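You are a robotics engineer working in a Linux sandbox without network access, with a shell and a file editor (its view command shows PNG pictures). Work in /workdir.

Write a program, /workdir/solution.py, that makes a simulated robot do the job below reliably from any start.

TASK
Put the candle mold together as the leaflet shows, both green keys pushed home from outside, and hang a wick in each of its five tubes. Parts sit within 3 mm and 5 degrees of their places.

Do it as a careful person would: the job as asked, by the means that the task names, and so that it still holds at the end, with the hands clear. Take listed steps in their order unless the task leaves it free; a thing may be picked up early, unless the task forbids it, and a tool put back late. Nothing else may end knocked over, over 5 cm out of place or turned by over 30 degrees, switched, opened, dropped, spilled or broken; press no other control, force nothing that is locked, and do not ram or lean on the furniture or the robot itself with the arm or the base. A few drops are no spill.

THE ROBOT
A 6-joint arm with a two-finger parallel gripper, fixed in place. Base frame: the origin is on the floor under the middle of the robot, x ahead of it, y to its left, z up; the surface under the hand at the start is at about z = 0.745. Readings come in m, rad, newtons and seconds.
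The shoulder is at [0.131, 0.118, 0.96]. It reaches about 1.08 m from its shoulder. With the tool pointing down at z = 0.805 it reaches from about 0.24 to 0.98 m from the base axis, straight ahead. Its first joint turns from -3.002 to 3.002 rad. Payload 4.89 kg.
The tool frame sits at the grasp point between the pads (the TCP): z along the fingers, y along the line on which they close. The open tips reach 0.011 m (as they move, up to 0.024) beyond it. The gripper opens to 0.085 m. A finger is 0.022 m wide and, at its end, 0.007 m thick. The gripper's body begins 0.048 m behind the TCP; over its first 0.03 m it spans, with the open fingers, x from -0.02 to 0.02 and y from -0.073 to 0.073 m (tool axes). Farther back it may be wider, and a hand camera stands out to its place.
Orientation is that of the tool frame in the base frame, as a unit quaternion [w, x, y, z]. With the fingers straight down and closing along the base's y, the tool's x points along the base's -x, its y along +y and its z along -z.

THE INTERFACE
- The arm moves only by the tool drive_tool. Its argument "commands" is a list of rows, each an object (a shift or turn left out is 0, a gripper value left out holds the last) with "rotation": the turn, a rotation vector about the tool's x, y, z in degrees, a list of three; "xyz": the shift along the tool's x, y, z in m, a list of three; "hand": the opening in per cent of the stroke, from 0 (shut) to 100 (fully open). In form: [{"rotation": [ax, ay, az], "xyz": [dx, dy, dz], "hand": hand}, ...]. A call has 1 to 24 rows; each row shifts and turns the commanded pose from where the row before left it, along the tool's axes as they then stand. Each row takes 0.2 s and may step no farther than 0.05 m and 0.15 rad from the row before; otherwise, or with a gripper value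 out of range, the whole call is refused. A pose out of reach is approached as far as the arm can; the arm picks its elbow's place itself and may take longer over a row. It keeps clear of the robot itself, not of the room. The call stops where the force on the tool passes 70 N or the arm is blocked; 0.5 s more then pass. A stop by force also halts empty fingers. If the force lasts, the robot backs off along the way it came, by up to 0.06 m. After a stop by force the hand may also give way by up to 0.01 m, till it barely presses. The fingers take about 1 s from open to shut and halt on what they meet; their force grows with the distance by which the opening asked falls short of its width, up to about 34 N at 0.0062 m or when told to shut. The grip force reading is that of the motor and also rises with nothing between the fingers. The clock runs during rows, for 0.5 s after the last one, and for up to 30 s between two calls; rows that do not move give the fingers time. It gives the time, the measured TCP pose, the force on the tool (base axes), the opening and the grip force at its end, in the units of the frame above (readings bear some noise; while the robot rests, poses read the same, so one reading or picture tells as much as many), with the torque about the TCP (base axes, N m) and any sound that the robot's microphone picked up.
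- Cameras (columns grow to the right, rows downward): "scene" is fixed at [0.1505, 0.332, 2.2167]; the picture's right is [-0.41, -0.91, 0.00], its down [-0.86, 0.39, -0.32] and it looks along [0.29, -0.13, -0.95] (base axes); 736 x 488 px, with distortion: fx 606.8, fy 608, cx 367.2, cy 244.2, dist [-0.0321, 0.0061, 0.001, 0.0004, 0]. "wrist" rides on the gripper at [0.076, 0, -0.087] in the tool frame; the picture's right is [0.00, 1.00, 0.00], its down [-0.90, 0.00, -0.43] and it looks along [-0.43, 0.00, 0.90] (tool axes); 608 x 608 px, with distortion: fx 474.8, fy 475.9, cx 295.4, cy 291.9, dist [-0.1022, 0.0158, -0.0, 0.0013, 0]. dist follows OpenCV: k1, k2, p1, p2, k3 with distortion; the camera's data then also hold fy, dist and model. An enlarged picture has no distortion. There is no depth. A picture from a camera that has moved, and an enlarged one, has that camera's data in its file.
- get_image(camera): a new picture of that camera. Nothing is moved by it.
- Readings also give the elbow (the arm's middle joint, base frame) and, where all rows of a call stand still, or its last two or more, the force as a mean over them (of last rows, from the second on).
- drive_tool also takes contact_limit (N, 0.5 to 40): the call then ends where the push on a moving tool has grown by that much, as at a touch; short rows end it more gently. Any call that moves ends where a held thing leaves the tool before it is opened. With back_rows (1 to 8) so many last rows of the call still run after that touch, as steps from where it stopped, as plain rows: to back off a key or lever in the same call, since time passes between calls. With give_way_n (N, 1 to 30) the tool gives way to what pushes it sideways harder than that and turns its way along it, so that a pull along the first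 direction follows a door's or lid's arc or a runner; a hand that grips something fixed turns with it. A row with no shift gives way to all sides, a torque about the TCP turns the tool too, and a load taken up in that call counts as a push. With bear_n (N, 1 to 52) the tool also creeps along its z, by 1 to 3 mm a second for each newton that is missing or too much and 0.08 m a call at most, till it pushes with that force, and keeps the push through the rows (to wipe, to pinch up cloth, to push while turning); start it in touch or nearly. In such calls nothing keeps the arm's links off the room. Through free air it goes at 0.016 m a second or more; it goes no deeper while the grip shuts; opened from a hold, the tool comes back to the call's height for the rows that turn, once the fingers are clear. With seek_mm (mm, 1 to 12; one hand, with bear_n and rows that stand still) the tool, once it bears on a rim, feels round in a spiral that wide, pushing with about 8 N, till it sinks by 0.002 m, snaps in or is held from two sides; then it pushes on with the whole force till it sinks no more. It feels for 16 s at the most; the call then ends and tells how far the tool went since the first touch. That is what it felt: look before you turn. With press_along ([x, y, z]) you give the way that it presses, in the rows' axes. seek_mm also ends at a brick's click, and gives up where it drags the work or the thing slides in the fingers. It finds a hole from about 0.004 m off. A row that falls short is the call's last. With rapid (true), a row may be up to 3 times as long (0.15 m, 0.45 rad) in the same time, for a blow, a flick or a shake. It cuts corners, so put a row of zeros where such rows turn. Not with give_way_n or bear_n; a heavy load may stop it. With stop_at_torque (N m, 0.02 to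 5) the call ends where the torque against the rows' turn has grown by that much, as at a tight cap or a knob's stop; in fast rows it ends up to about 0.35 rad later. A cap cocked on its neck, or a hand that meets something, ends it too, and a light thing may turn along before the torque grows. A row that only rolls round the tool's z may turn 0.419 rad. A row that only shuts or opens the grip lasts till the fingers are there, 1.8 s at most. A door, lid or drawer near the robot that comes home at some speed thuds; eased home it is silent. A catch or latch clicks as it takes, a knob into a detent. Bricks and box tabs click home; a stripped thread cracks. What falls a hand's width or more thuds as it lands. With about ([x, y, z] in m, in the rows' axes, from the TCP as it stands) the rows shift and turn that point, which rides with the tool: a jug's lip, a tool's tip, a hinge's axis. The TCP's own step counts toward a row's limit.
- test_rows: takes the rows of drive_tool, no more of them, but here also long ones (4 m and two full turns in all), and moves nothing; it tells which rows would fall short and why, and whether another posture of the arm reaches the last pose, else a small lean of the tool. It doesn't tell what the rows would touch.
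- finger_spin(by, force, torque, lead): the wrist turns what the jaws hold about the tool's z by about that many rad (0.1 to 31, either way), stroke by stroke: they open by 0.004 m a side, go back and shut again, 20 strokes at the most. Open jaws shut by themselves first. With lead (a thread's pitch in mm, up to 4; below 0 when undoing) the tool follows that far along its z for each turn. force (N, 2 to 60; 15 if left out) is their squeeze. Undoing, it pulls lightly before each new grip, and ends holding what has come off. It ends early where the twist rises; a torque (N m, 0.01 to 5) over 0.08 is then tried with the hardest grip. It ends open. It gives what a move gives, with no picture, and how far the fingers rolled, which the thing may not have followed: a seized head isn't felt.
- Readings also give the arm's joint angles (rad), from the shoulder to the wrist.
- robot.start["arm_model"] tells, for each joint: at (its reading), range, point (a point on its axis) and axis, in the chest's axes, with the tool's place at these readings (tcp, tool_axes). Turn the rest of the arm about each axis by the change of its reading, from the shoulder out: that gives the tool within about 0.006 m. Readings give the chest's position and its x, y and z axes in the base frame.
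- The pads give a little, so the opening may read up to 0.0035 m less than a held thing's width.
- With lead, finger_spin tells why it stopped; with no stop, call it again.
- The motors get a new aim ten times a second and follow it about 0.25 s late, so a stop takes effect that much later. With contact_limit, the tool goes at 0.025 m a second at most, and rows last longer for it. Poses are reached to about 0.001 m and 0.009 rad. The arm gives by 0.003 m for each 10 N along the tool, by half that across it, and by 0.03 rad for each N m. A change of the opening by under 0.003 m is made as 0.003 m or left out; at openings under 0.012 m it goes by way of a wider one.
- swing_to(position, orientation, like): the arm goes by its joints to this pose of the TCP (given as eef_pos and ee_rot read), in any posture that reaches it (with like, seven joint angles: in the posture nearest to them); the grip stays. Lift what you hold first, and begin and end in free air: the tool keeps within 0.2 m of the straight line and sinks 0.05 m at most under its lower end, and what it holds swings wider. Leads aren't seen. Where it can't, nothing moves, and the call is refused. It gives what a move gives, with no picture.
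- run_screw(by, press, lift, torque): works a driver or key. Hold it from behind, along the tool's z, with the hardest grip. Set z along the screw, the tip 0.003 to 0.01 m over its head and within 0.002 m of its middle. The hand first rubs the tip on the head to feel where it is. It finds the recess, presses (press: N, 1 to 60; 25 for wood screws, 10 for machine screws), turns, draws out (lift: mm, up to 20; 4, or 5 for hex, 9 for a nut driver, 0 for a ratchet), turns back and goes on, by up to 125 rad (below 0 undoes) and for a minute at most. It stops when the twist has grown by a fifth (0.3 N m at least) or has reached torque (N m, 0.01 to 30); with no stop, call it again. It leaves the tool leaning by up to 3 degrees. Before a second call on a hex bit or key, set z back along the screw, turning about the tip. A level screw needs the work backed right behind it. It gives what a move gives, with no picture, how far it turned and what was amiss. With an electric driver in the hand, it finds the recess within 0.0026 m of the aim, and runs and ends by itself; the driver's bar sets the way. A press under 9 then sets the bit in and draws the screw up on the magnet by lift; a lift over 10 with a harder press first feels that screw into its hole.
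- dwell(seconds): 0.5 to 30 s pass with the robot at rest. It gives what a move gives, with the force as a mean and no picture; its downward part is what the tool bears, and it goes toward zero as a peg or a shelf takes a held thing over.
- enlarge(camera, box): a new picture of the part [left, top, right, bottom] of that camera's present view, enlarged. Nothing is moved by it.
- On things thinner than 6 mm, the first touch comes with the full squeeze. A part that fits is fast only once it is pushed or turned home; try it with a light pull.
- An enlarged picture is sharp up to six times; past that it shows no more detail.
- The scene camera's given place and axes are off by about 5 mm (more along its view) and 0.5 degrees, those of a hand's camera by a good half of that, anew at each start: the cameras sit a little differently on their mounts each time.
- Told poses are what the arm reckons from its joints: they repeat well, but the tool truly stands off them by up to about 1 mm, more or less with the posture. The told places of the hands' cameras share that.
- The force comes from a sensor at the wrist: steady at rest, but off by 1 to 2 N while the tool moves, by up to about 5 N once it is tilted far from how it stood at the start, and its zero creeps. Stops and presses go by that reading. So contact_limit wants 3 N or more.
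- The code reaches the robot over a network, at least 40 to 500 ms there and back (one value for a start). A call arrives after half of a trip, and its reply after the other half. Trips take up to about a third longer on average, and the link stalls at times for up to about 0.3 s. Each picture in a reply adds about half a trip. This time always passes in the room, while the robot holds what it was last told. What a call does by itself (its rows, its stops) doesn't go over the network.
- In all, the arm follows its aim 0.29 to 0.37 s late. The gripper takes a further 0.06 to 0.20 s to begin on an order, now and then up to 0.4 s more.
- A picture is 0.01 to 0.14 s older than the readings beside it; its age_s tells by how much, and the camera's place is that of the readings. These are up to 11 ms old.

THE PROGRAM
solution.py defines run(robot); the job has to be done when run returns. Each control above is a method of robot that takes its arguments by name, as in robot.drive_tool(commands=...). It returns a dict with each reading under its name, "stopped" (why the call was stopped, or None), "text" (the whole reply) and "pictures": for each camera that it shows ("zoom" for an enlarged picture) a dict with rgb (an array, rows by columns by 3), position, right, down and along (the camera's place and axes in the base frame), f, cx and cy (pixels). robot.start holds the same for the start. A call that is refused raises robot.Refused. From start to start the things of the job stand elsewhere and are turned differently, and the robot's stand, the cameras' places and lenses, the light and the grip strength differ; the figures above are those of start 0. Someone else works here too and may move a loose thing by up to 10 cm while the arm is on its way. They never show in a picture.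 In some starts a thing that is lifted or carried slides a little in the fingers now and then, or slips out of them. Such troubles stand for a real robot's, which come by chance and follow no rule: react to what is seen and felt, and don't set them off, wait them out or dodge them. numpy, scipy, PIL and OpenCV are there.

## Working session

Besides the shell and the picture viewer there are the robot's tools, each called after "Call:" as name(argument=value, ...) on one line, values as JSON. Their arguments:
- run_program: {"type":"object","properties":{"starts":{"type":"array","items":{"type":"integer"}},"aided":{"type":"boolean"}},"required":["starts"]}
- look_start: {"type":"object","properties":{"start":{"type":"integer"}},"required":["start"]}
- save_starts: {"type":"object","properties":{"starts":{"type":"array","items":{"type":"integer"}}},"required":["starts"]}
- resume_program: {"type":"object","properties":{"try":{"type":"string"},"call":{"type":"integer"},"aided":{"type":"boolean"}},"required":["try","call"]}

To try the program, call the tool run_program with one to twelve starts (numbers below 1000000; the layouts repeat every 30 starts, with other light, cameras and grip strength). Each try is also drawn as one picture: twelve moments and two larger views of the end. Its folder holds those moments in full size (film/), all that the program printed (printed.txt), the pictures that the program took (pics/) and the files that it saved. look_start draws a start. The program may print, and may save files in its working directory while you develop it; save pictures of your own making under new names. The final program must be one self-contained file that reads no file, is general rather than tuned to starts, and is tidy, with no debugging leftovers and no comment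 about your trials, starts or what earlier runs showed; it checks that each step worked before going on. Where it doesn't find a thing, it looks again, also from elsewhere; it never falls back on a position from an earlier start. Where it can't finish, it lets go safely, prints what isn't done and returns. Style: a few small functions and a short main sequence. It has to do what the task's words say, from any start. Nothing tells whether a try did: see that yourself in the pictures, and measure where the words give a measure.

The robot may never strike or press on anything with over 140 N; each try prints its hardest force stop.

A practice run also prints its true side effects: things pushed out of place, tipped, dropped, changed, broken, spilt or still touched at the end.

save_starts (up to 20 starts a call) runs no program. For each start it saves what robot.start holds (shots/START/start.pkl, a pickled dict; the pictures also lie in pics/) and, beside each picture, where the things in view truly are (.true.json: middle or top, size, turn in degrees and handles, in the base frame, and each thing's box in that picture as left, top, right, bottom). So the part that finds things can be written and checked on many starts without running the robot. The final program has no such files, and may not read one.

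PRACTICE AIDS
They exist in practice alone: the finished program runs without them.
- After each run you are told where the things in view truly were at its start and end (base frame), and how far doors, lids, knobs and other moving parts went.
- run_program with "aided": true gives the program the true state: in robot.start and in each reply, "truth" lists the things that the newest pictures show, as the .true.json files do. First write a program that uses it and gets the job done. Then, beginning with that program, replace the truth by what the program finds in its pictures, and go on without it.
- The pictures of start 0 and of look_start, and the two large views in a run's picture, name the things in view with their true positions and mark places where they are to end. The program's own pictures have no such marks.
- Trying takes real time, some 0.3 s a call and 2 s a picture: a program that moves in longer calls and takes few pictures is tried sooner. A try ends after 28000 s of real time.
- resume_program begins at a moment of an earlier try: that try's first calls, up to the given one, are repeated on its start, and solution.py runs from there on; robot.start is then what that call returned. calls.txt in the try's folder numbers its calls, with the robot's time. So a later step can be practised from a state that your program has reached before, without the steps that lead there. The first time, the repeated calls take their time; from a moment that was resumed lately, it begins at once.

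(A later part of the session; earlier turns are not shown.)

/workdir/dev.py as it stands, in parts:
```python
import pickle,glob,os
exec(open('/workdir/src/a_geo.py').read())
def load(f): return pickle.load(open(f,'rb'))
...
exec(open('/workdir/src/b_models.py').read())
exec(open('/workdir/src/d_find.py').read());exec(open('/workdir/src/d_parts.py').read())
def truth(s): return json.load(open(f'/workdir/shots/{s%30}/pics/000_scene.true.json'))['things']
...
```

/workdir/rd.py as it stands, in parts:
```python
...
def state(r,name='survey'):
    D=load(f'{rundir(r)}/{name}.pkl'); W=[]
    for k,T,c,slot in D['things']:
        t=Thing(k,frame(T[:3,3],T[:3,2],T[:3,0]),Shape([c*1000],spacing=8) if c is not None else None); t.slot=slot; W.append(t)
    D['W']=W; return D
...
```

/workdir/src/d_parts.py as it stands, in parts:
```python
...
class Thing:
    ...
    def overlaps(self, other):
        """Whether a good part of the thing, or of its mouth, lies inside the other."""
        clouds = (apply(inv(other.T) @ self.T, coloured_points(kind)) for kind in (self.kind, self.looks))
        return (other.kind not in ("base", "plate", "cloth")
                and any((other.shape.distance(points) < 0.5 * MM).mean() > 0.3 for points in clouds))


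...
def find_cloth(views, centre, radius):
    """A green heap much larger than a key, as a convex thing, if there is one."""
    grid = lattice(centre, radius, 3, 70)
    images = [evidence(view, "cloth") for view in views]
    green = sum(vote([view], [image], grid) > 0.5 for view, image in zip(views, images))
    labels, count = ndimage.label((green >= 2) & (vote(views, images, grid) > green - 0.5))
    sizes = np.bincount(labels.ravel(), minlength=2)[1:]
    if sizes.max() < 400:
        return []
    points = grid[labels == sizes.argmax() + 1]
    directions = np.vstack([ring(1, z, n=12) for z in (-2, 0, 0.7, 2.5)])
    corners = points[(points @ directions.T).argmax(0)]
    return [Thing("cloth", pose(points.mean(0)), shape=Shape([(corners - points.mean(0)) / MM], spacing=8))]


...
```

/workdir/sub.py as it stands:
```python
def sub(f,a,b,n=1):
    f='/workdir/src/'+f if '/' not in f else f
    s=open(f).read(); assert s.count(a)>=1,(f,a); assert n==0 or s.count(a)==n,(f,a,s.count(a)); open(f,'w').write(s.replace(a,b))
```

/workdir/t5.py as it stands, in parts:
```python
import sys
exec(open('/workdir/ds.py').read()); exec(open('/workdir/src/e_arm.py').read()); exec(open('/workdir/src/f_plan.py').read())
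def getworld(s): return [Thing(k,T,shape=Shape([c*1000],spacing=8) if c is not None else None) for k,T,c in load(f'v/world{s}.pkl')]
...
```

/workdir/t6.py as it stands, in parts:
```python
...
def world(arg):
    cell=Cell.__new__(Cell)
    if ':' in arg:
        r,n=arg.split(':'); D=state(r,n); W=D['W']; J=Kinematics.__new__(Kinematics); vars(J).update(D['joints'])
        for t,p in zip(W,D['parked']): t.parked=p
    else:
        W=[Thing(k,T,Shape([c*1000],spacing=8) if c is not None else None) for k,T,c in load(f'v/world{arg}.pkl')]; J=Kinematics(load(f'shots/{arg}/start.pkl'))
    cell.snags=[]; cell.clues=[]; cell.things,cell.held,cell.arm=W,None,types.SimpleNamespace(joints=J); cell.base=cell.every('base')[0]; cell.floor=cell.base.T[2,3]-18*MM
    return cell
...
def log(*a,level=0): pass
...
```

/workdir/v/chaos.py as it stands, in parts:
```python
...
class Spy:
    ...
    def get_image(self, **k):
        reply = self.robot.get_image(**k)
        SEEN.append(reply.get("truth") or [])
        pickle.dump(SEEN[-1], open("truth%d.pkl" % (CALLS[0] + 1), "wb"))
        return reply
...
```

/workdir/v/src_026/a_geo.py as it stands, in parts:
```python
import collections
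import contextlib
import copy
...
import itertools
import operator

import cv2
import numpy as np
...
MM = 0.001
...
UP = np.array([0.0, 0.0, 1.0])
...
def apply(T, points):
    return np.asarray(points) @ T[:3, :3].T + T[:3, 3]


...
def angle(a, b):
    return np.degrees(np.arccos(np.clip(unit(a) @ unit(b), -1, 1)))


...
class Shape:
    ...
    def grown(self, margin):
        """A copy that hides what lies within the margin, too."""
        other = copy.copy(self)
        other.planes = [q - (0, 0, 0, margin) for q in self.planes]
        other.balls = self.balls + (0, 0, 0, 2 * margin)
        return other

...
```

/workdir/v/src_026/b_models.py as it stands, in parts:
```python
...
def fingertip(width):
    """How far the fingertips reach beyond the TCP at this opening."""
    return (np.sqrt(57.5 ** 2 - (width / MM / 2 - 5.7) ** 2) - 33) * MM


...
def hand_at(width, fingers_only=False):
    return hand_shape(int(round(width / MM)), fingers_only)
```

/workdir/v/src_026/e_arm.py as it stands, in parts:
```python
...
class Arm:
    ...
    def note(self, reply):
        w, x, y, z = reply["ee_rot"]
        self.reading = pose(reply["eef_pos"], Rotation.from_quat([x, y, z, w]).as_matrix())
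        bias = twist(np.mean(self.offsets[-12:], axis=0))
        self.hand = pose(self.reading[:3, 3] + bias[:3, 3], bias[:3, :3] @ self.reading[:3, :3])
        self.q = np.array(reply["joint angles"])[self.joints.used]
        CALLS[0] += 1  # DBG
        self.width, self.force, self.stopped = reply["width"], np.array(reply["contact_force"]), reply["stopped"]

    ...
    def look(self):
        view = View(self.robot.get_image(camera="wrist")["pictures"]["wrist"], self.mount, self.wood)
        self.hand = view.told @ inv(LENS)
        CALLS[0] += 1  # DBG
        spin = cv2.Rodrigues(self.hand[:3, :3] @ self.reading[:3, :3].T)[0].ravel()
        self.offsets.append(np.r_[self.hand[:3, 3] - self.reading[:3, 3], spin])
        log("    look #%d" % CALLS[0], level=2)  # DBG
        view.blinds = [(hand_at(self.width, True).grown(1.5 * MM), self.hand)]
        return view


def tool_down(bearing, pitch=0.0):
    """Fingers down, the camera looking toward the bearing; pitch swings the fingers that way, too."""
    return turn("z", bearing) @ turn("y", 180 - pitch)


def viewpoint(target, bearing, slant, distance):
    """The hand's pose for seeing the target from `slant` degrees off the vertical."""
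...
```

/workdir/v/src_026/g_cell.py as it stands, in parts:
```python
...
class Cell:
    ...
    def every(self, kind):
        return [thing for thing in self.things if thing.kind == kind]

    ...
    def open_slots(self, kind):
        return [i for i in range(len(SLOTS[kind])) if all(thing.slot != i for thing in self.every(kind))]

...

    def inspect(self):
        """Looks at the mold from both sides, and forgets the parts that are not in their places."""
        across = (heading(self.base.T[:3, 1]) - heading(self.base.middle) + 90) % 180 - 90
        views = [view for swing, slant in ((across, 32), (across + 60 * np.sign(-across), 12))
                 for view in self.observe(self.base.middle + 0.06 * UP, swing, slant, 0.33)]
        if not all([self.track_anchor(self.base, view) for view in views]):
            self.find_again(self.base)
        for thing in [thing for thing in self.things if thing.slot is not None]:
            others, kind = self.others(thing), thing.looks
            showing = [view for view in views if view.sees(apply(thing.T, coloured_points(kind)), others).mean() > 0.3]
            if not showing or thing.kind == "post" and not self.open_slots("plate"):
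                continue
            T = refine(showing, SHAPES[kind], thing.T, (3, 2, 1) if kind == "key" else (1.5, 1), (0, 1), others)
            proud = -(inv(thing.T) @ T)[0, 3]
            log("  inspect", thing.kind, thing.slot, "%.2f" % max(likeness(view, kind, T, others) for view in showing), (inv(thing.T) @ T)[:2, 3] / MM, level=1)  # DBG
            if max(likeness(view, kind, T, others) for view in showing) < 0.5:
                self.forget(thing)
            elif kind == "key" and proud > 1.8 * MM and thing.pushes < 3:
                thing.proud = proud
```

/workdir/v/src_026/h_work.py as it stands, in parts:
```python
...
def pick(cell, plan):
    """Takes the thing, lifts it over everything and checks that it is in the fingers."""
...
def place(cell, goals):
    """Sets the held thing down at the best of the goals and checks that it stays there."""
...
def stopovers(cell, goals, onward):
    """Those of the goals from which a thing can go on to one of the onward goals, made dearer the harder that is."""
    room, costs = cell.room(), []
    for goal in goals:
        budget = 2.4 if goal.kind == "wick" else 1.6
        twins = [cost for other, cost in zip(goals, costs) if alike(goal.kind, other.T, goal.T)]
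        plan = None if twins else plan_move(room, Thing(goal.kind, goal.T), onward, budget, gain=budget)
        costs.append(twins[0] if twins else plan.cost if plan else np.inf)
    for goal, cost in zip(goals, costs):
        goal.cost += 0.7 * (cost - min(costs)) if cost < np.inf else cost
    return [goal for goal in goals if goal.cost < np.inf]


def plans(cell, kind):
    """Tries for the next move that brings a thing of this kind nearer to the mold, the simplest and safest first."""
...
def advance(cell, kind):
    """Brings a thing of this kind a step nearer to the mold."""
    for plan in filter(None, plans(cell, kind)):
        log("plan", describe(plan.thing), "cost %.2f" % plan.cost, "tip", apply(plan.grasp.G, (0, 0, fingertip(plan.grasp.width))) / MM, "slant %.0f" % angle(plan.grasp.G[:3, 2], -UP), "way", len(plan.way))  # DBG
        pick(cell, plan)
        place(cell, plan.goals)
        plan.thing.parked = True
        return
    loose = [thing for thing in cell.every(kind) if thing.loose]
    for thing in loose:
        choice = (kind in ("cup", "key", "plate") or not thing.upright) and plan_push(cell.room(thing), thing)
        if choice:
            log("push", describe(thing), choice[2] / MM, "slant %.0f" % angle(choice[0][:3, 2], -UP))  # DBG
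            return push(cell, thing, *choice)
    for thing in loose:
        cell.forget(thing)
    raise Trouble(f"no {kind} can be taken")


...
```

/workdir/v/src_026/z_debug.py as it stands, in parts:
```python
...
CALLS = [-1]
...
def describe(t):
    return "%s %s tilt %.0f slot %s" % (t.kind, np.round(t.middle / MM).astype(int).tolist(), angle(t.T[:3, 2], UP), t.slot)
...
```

```bash
cd /workdir; export OMP_NUM_THREADS=1 OPENBLAS_NUM_THREADS=1
python3 - <<'E'
from sub import sub
sub('a_geo.py','''import collections
''','''"""Puts the candle mold together in the leaflet's order and hangs a wick in each tube.

The wrist camera finds every part by its colour and fits a model of its edges to the pictures. A planner picks a
grasp that suits both the part's place on the table and its place in the mold; a part that lies badly is first stood
up or pushed clear. Each part is measured again in the fingers, set in by touch and looked at afterwards. After a
setback the table is searched anew. The job itself is in `assemble` and `run`, at the end.
"""
import collections
''')
sub('a_geo.py','''import operator
''','''import operator
import time
''')
sub('d_parts.py','labels, count = ndimage.label','labels, _ = ndimage.label')
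sub('e_arm.py','''        self.q = np.array(reply["joint angles"])[self.joints.used]
''','''        self.q, self.heard = np.array(reply["joint angles"])[self.joints.used], time.monotonic()
''')
sub('e_arm.py','''        view.blinds = [(hand_at(self.width, True).grown(1.5 * MM), self.hand)]
        return view
''','''        view.blinds = [(hand_at(self.width, True).grown(1.5 * MM), self.hand)]
        return view

    def keep_in_touch(self):
        """Keeps the link to the robot from going idle while a plan takes long."""
        if time.monotonic() - self.heard > 180:
            self.robot.get_image(camera="wrist")
            CALLS[0] += 1  # DBG
            self.heard = time.monotonic()
''')
sub('h_work.py','''        costs.append(twins[0] if twins else plan.cost if plan else np.inf)
''','''        costs.append(twins[0] if twins else plan.cost if plan else np.inf)
        cell.arm.keep_in_touch()
''')
sub('h_work.py','''    for plan in filter(None, plans(cell, kind)):
        log("plan", describe(plan.thing), "cost %.2f" % plan.cost, "tip", apply(plan.grasp.G, (0, 0, fingertip(plan.grasp.width))) / MM, "slant %.0f" % angle(plan.grasp.G[:3, 2], -UP), "way", len(plan.way))  # DBG
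        pick(cell, plan)
        place(cell, plan.goals)
        plan.thing.parked = True
        return
''','''    for plan in plans(cell, kind):
        if plan:
            log("plan", describe(plan.thing), "cost %.2f" % plan.cost, "tip", apply(plan.grasp.G, (0, 0, fingertip(plan.grasp.width))) / MM, "slant %.0f" % angle(plan.grasp.G[:3, 2], -UP), "way", len(plan.way))  # DBG
            pick(cell, plan)
            place(cell, plan.goals)
            plan.thing.parked = True
            return
        cell.arm.keep_in_touch()
''')
E
sed -i 's/types.SimpleNamespace(joints=J)/types.SimpleNamespace(joints=J,keep_in_touch=lambda:None)/' t6.py
cat > t14.py <<'E'
exec(open('/workdir/t6.py').read().split("if __name__")[0])
cell=world('026_start90:s360'); L=[t for t in cell.every('tube') if t.loose]
print(L[0].overlaps(L[1]),L[1].overlaps(L[0]))
# no false overlaps in all the dumps of runs 023-026
import random
bad=collections.Counter()
for f in sorted(glob.glob('runs/02[3-6]*/s*.pkl'))[::5]:
    r,n=f.split('/')[1],f.split('/')[2][:-4]
    W=state(r,n)['W']
    for t in W:
        if t.kind=='tube':
            for o in W:
                if o is not t and t.overlaps(o): bad[r,o.kind]+=1
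print(bad)
E
python3 t14.py; cat v/chaos.py; grep -A12 "tactic 1 72 0.5" runs/024_start60/log.txt | grep -v "^    " | head -60 | cut -c1-150
```

```text
True True
Counter({('026_start87', 'wick'): 12, ('026_start93', 'wick'): 11, ('026_start84', 'wick'): 9, ('026_start85', 'wick'): 9, ('026_start89', 'wick'): 9, ('026_start92', 'wick'): 9, ('024_start62', 'tube'): 8, ('026_start86', 'wick'): 8, ('026_start88', 'wick'): 8, ('026_start90', 'tube'): 8, ('026_start91', 'wick'): 8, ('026_start94', 'wick'): 8, ('026_start102', 'wick'): 7, ('023_start50', 'wick'): 6, ('023_start57', 'wick'): 6, ('023_start58', 'wick'): 6, ('024_start63', 'wick'): 6, ('024_start67', 'wick'): 6, ('025_start81', 'wick'): 6, ('023_start49', 'wick'): 5, ('023_start55', 'wick'): 5, ('023_start56', 'wick'): 5, ('024_start60', 'wick'): 5, ('024_start61', 'wick'): 5, ('024_start71', 'wick'): 5, ('025_start73', 'wick'): 5, ('025_start75', 'wick'): 5, ('025_start76', 'wick'): 5, ('025_start78', 'wick'): 5, ('023_start48', 'wick'): 4, ('024_start66', 'wick'): 4, ('024_start70', 'wick'): 4, ('025_start80', 'wick'): 4, ('023_start51', 'wick'): 3, ('024_start65', 'wick'): 3, ('024_start68', 'wick'): 3, ('024_start69', 'wick'): 3, ('025_start77', 'wick'): 3, ('025_start79', 'wick'): 3, ('025_start82', 'wick'): 3, ('025_start83', 'wick'): 3, ('023_start52', 'wick'): 2, ('023_start53', 'wick'): 2, ('023_start54', 'wick'): 2, ('023_start59', 'wick'): 2, ('024_start62', 'wick'): 2, ('024_start64', 'wick'): 2, ('025_start72', 'wick'): 2, ('025_start74', 'wick'): 2})

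# practice only: lets carried parts fall on purpose, to exercise the recovery
CHAOS = {"wick": .4, "tube": .22, "key": .35, "cup": .1, "post": .18, "plate": .15}
DICE = np.random.default_rng(int(time.time()))
SEEN, COUNT, DROPPED = [], collections.Counter(), [0]
_travel, _advance, _scan, _note = Cell.travel, advance, Cell.scan, Arm.look
def travel(self, goal):
    arm = self.arm
    if self.held and not DROPPED[0] and gap(arm.aim, goal)[0] > 0.05 and DICE.random() < CHAOS[self.held.kind]:
        self.rise()
        path = self.route(goal)
        if path:
            poses = [arm.aim] + [T for A, B in zip([arm.aim, *path], path) for T in between(A, B, 45 * MM)]
            poses = poses[:21]
            j = int(DICE.integers(0, max(1, len(poses) - 2)))
            poses = poses[:j + 5]
            rows = [{"xyz": M[:3, 3].tolist(), "rotation": Rotation.from_matrix(M[:3, :3]).as_rotvec(True).tolist()} for M in [inv(A) @ B for A, B in zip(poses, poses[1:])]]
            rows[j]["hand"] = float(min(100, 100 * (self.width + 6 * MM) / STROKE))
            arm.note(arm.robot.drive_tool(commands=rows + [{}, {}]))
            arm.aim = poses[-1]
            arm.grip(self.width + 10 * MM)
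            arm.grip(max(0, self.width - SQUEEZE))
            DROPPED[0] = 1
            log("DROP", self.held.kind, poses[j][:3, 3] / MM)
            raise Trouble("dropped on purpose")
    _travel(self, goal)
Cell.travel = travel
class Abandon(Exception):
    pass
def advance(cell, kind):
    key = kind, len(cell.open_slots(kind))
    COUNT[key] += 1
    if COUNT[key] == 1:
        DROPPED[0] = 0
    if COUNT[key] > 8:
        log("ABANDON", key)
        dump(cell, "abandon")
        raise Abandon
    _advance(cell, kind)
class Spy:
    def __init__(self, robot):
        self.robot, self.start, self.Refused, self.drive_tool = robot, robot.start, robot.Refused, robot.drive_tool
    def get_image(self, **k):
        reply = self.robot.get_image(**k)
        SEEN.append(reply.get("truth") or [])
        pickle.dump(SEEN[-1], open("truth%d.pkl" % (CALLS[0] + 1), "wb"))
        return reply
run1 = run
def run(robot):
    with contextlib.suppress(Abandon):
        run1(Spy(robot))
PATIENCE = 40
  tactic 1 72 0.5 False [1322s #373]
  tactic 1 72 1.6 False [1323s #373]
  tactic 1 180 1.2 False [1332s #373]
  tactic 1 72 3 False [1337s #373]
  tactic 1 180 3 False [1343s #373]
  tactic 1 24 1.6 False [1361s #373]
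  tactic 1 24 3 False [1404s #373]
  tactic 1 204 5 True [1445s #373]
  tactic 1 192 5 False [1557s #373]
push tube [768, 534, 764] tilt 77 slot None [ 17.7 -17.7   0. ] slant 60 [1605s #373]
--
  tactic 1 72 0.5 False [1684s #390]
  tactic 1 72 1.6 False [1684s #390]
  tactic 1 180 1.2 False [1689s #390]
  tactic 1 72 3 False [1692s #390]
  tactic 1 180 3 False [1694s #390]
  tactic 1 24 1.6 False [1705s #390]
plan tube [769, 534, 765] tilt 75 slot None cost 1.41 tip [-2.2  0.  52.5] slant 75 way 3 [1723s #390]
  track tube [-0.2 -0.6  0. ] 0.0 deg, score 1.10
--
  tactic 1 72 0.5 False [1797s #413]
  tactic 1 72 1.6 False [1797s #413]
plan tube [406, 525, 757] tilt 89 slot None cost 1.10 tip [-3.2  0.  96.8] slant 45 way 1 [1799s #413]
  track tube [-0.6 -0.7  0. ] 0.1 deg, score 1.27
  track tube [-0.4 -0.8  0. ] 0.2 deg, score 1.17
  gripped 24.8 of 27.0, off 0.4 -0.0
```

```bash
cd /workdir; cat runs/02[3-6]*/log.txt | grep "  inspect" | awk '{k=$2; s=$4; n[k]++; if(!(k in m)||s<m[k])m[k]=s; if(s<0.7)l[k]++; if(s<0.5)f[k]++} END{for(k in n)print k,n[k],"min",m[k],"<0.7:",l[k]+0,"<0.5:",f[k]+0}'; cat runs/02[3-6]*/log.txt | grep TROUBLE | sed 's/\[.*//; s/row [0-9]*/row N/' | sort | uniq -c | sort -rn; grep -c TROUBLE runs/02[3-6]*/log.txt | awk -F: '$2>3'
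```

```text
wick 235 min 0.57 <0.7: 2 <0.5: 0
key 300 min 1.18 <0.7: 0 <0.5: 0
plate 198 min 1.08 <0.7: 0 <0.5: 0
tube 505 min 0.54 <0.7: 6 <0.5: 0
cup 965 min 0.65 <0.7: 1 <0.5: 0
post 96 min 1.26 <0.7: 0 <0.5: 0
     21 TROUBLE the hand was stopped: stopped in row N: the held thing left the tool; the commanded pose is now the measured one 
      6 TROUBLE a cup is not where it was 
      5 TROUBLE the fingers did not close on the key 
      4 TROUBLE the fingers did not close on the cup 
      4 TROUBLE a key is not where it was 
      3 TROUBLE the plate cannot be set down as it sits in the fingers 
      3 TROUBLE a wick is not where it was 
      2 TROUBLE the wick cannot be set down as it sits in the fingers 
      2 TROUBLE no tube can be taken 
      2 TROUBLE a tube is not where it was 
      1 TROUBLE the key cannot be set down as it sits in the fingers 
      1 TROUBLE a post is not where it was 
runs/023_start52/log.txt:4
runs/025_start72/log.txt:11
```

```bash
cd /workdir; for f in runs/02[3-6]*/log.txt; do awk -v f=$f '/set down wick/{w++} /  inspect/{ if($4<0.8) print f, "wicks", w+0, $0}' $f; done | cut -c6-120
```

```text
023_start57/log.txt wicks 5   inspect tube 0 0.66 [ 0.4 -0.5]
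024_start61/log.txt wicks 5   inspect tube 4 0.67 [ 0.8 -0.1]
024_start63/log.txt wicks 0   inspect cup 0 0.70 [-0.1  0.2]
024_start63/log.txt wicks 0   inspect cup 0 0.65 [ 0.7 -0.3]
024_start63/log.txt wicks 0   inspect cup 0 0.71 [0.2 0. ]
024_start69/log.txt wicks 0   inspect tube 4 0.69 [-0.3  0.5]
024_start69/log.txt wicks 5   inspect tube 0 0.75 [0.4 0.3]
024_start69/log.txt wicks 5   inspect tube 4 0.77 [0.3 1.2]
024_start70/log.txt wicks 0   inspect cup 4 0.78 [ 0.4 -0. ]
025_start72/log.txt wicks 5   inspect wick 4 0.69 [ 1.2 -0.3]
025_start73/log.txt wicks 0   inspect tube 2 0.77 [-0.2  0.4]
025_start73/log.txt wicks 5   inspect tube 0 0.76 [-0.5  1. ]
025_start73/log.txt wicks 5   inspect tube 1 0.73 [0.1 0.1]
025_start73/log.txt wicks 5   inspect wick 1 0.57 [ 0.9 -0.2]
025_start79/log.txt wicks 5   inspect tube 0 0.54 [0.4 1. ]
025_start79/log.txt wicks 5   inspect tube 4 0.76 [0.5 0.5]
026_start87/log.txt wicks 5   inspect tube 0 0.69 [0.1 0.1]
026_start87/log.txt wicks 5   inspect tube 1 0.77 [-0.2 -0.4]
026_start87/log.txt wicks 5   inspect tube 2 0.73 [-0.1 -0.5]
026_start87/log.txt wicks 5   inspect tube 4 0.71 [-0.2 -0.4]
026_start92/log.txt wicks 5   inspect tube 0 0.65 [0.2 0.7]
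```

```bash
cd /workdir; export OMP_NUM_THREADS=1 OPENBLAS_NUM_THREADS=1
python3 - <<'E'
from sub import sub
sub('g_cell.py','''    def inspect(self):
''','''    def is_covered(self, thing):
        """Whether a later part hides this one and keeps it in its slot."""
        if thing.kind == "tube":
            return thing.slot not in self.open_slots("wick")
        return thing.kind in ("cup", "post") and not self.open_slots("plate")

    def inspect(self):
''')
sub('g_cell.py','''            if not showing or thing.kind == "post" and not self.open_slots("plate"):
''','''            if not showing or self.is_covered(thing):
''')
E
./build.sh; python3 -c "import solution" ; rm -rf __pycache__; du -sh runs; df -h /workdir | tail -1
```

```text
9.8G	runs
/dev/vda        252G   12G   70G  14% /
```

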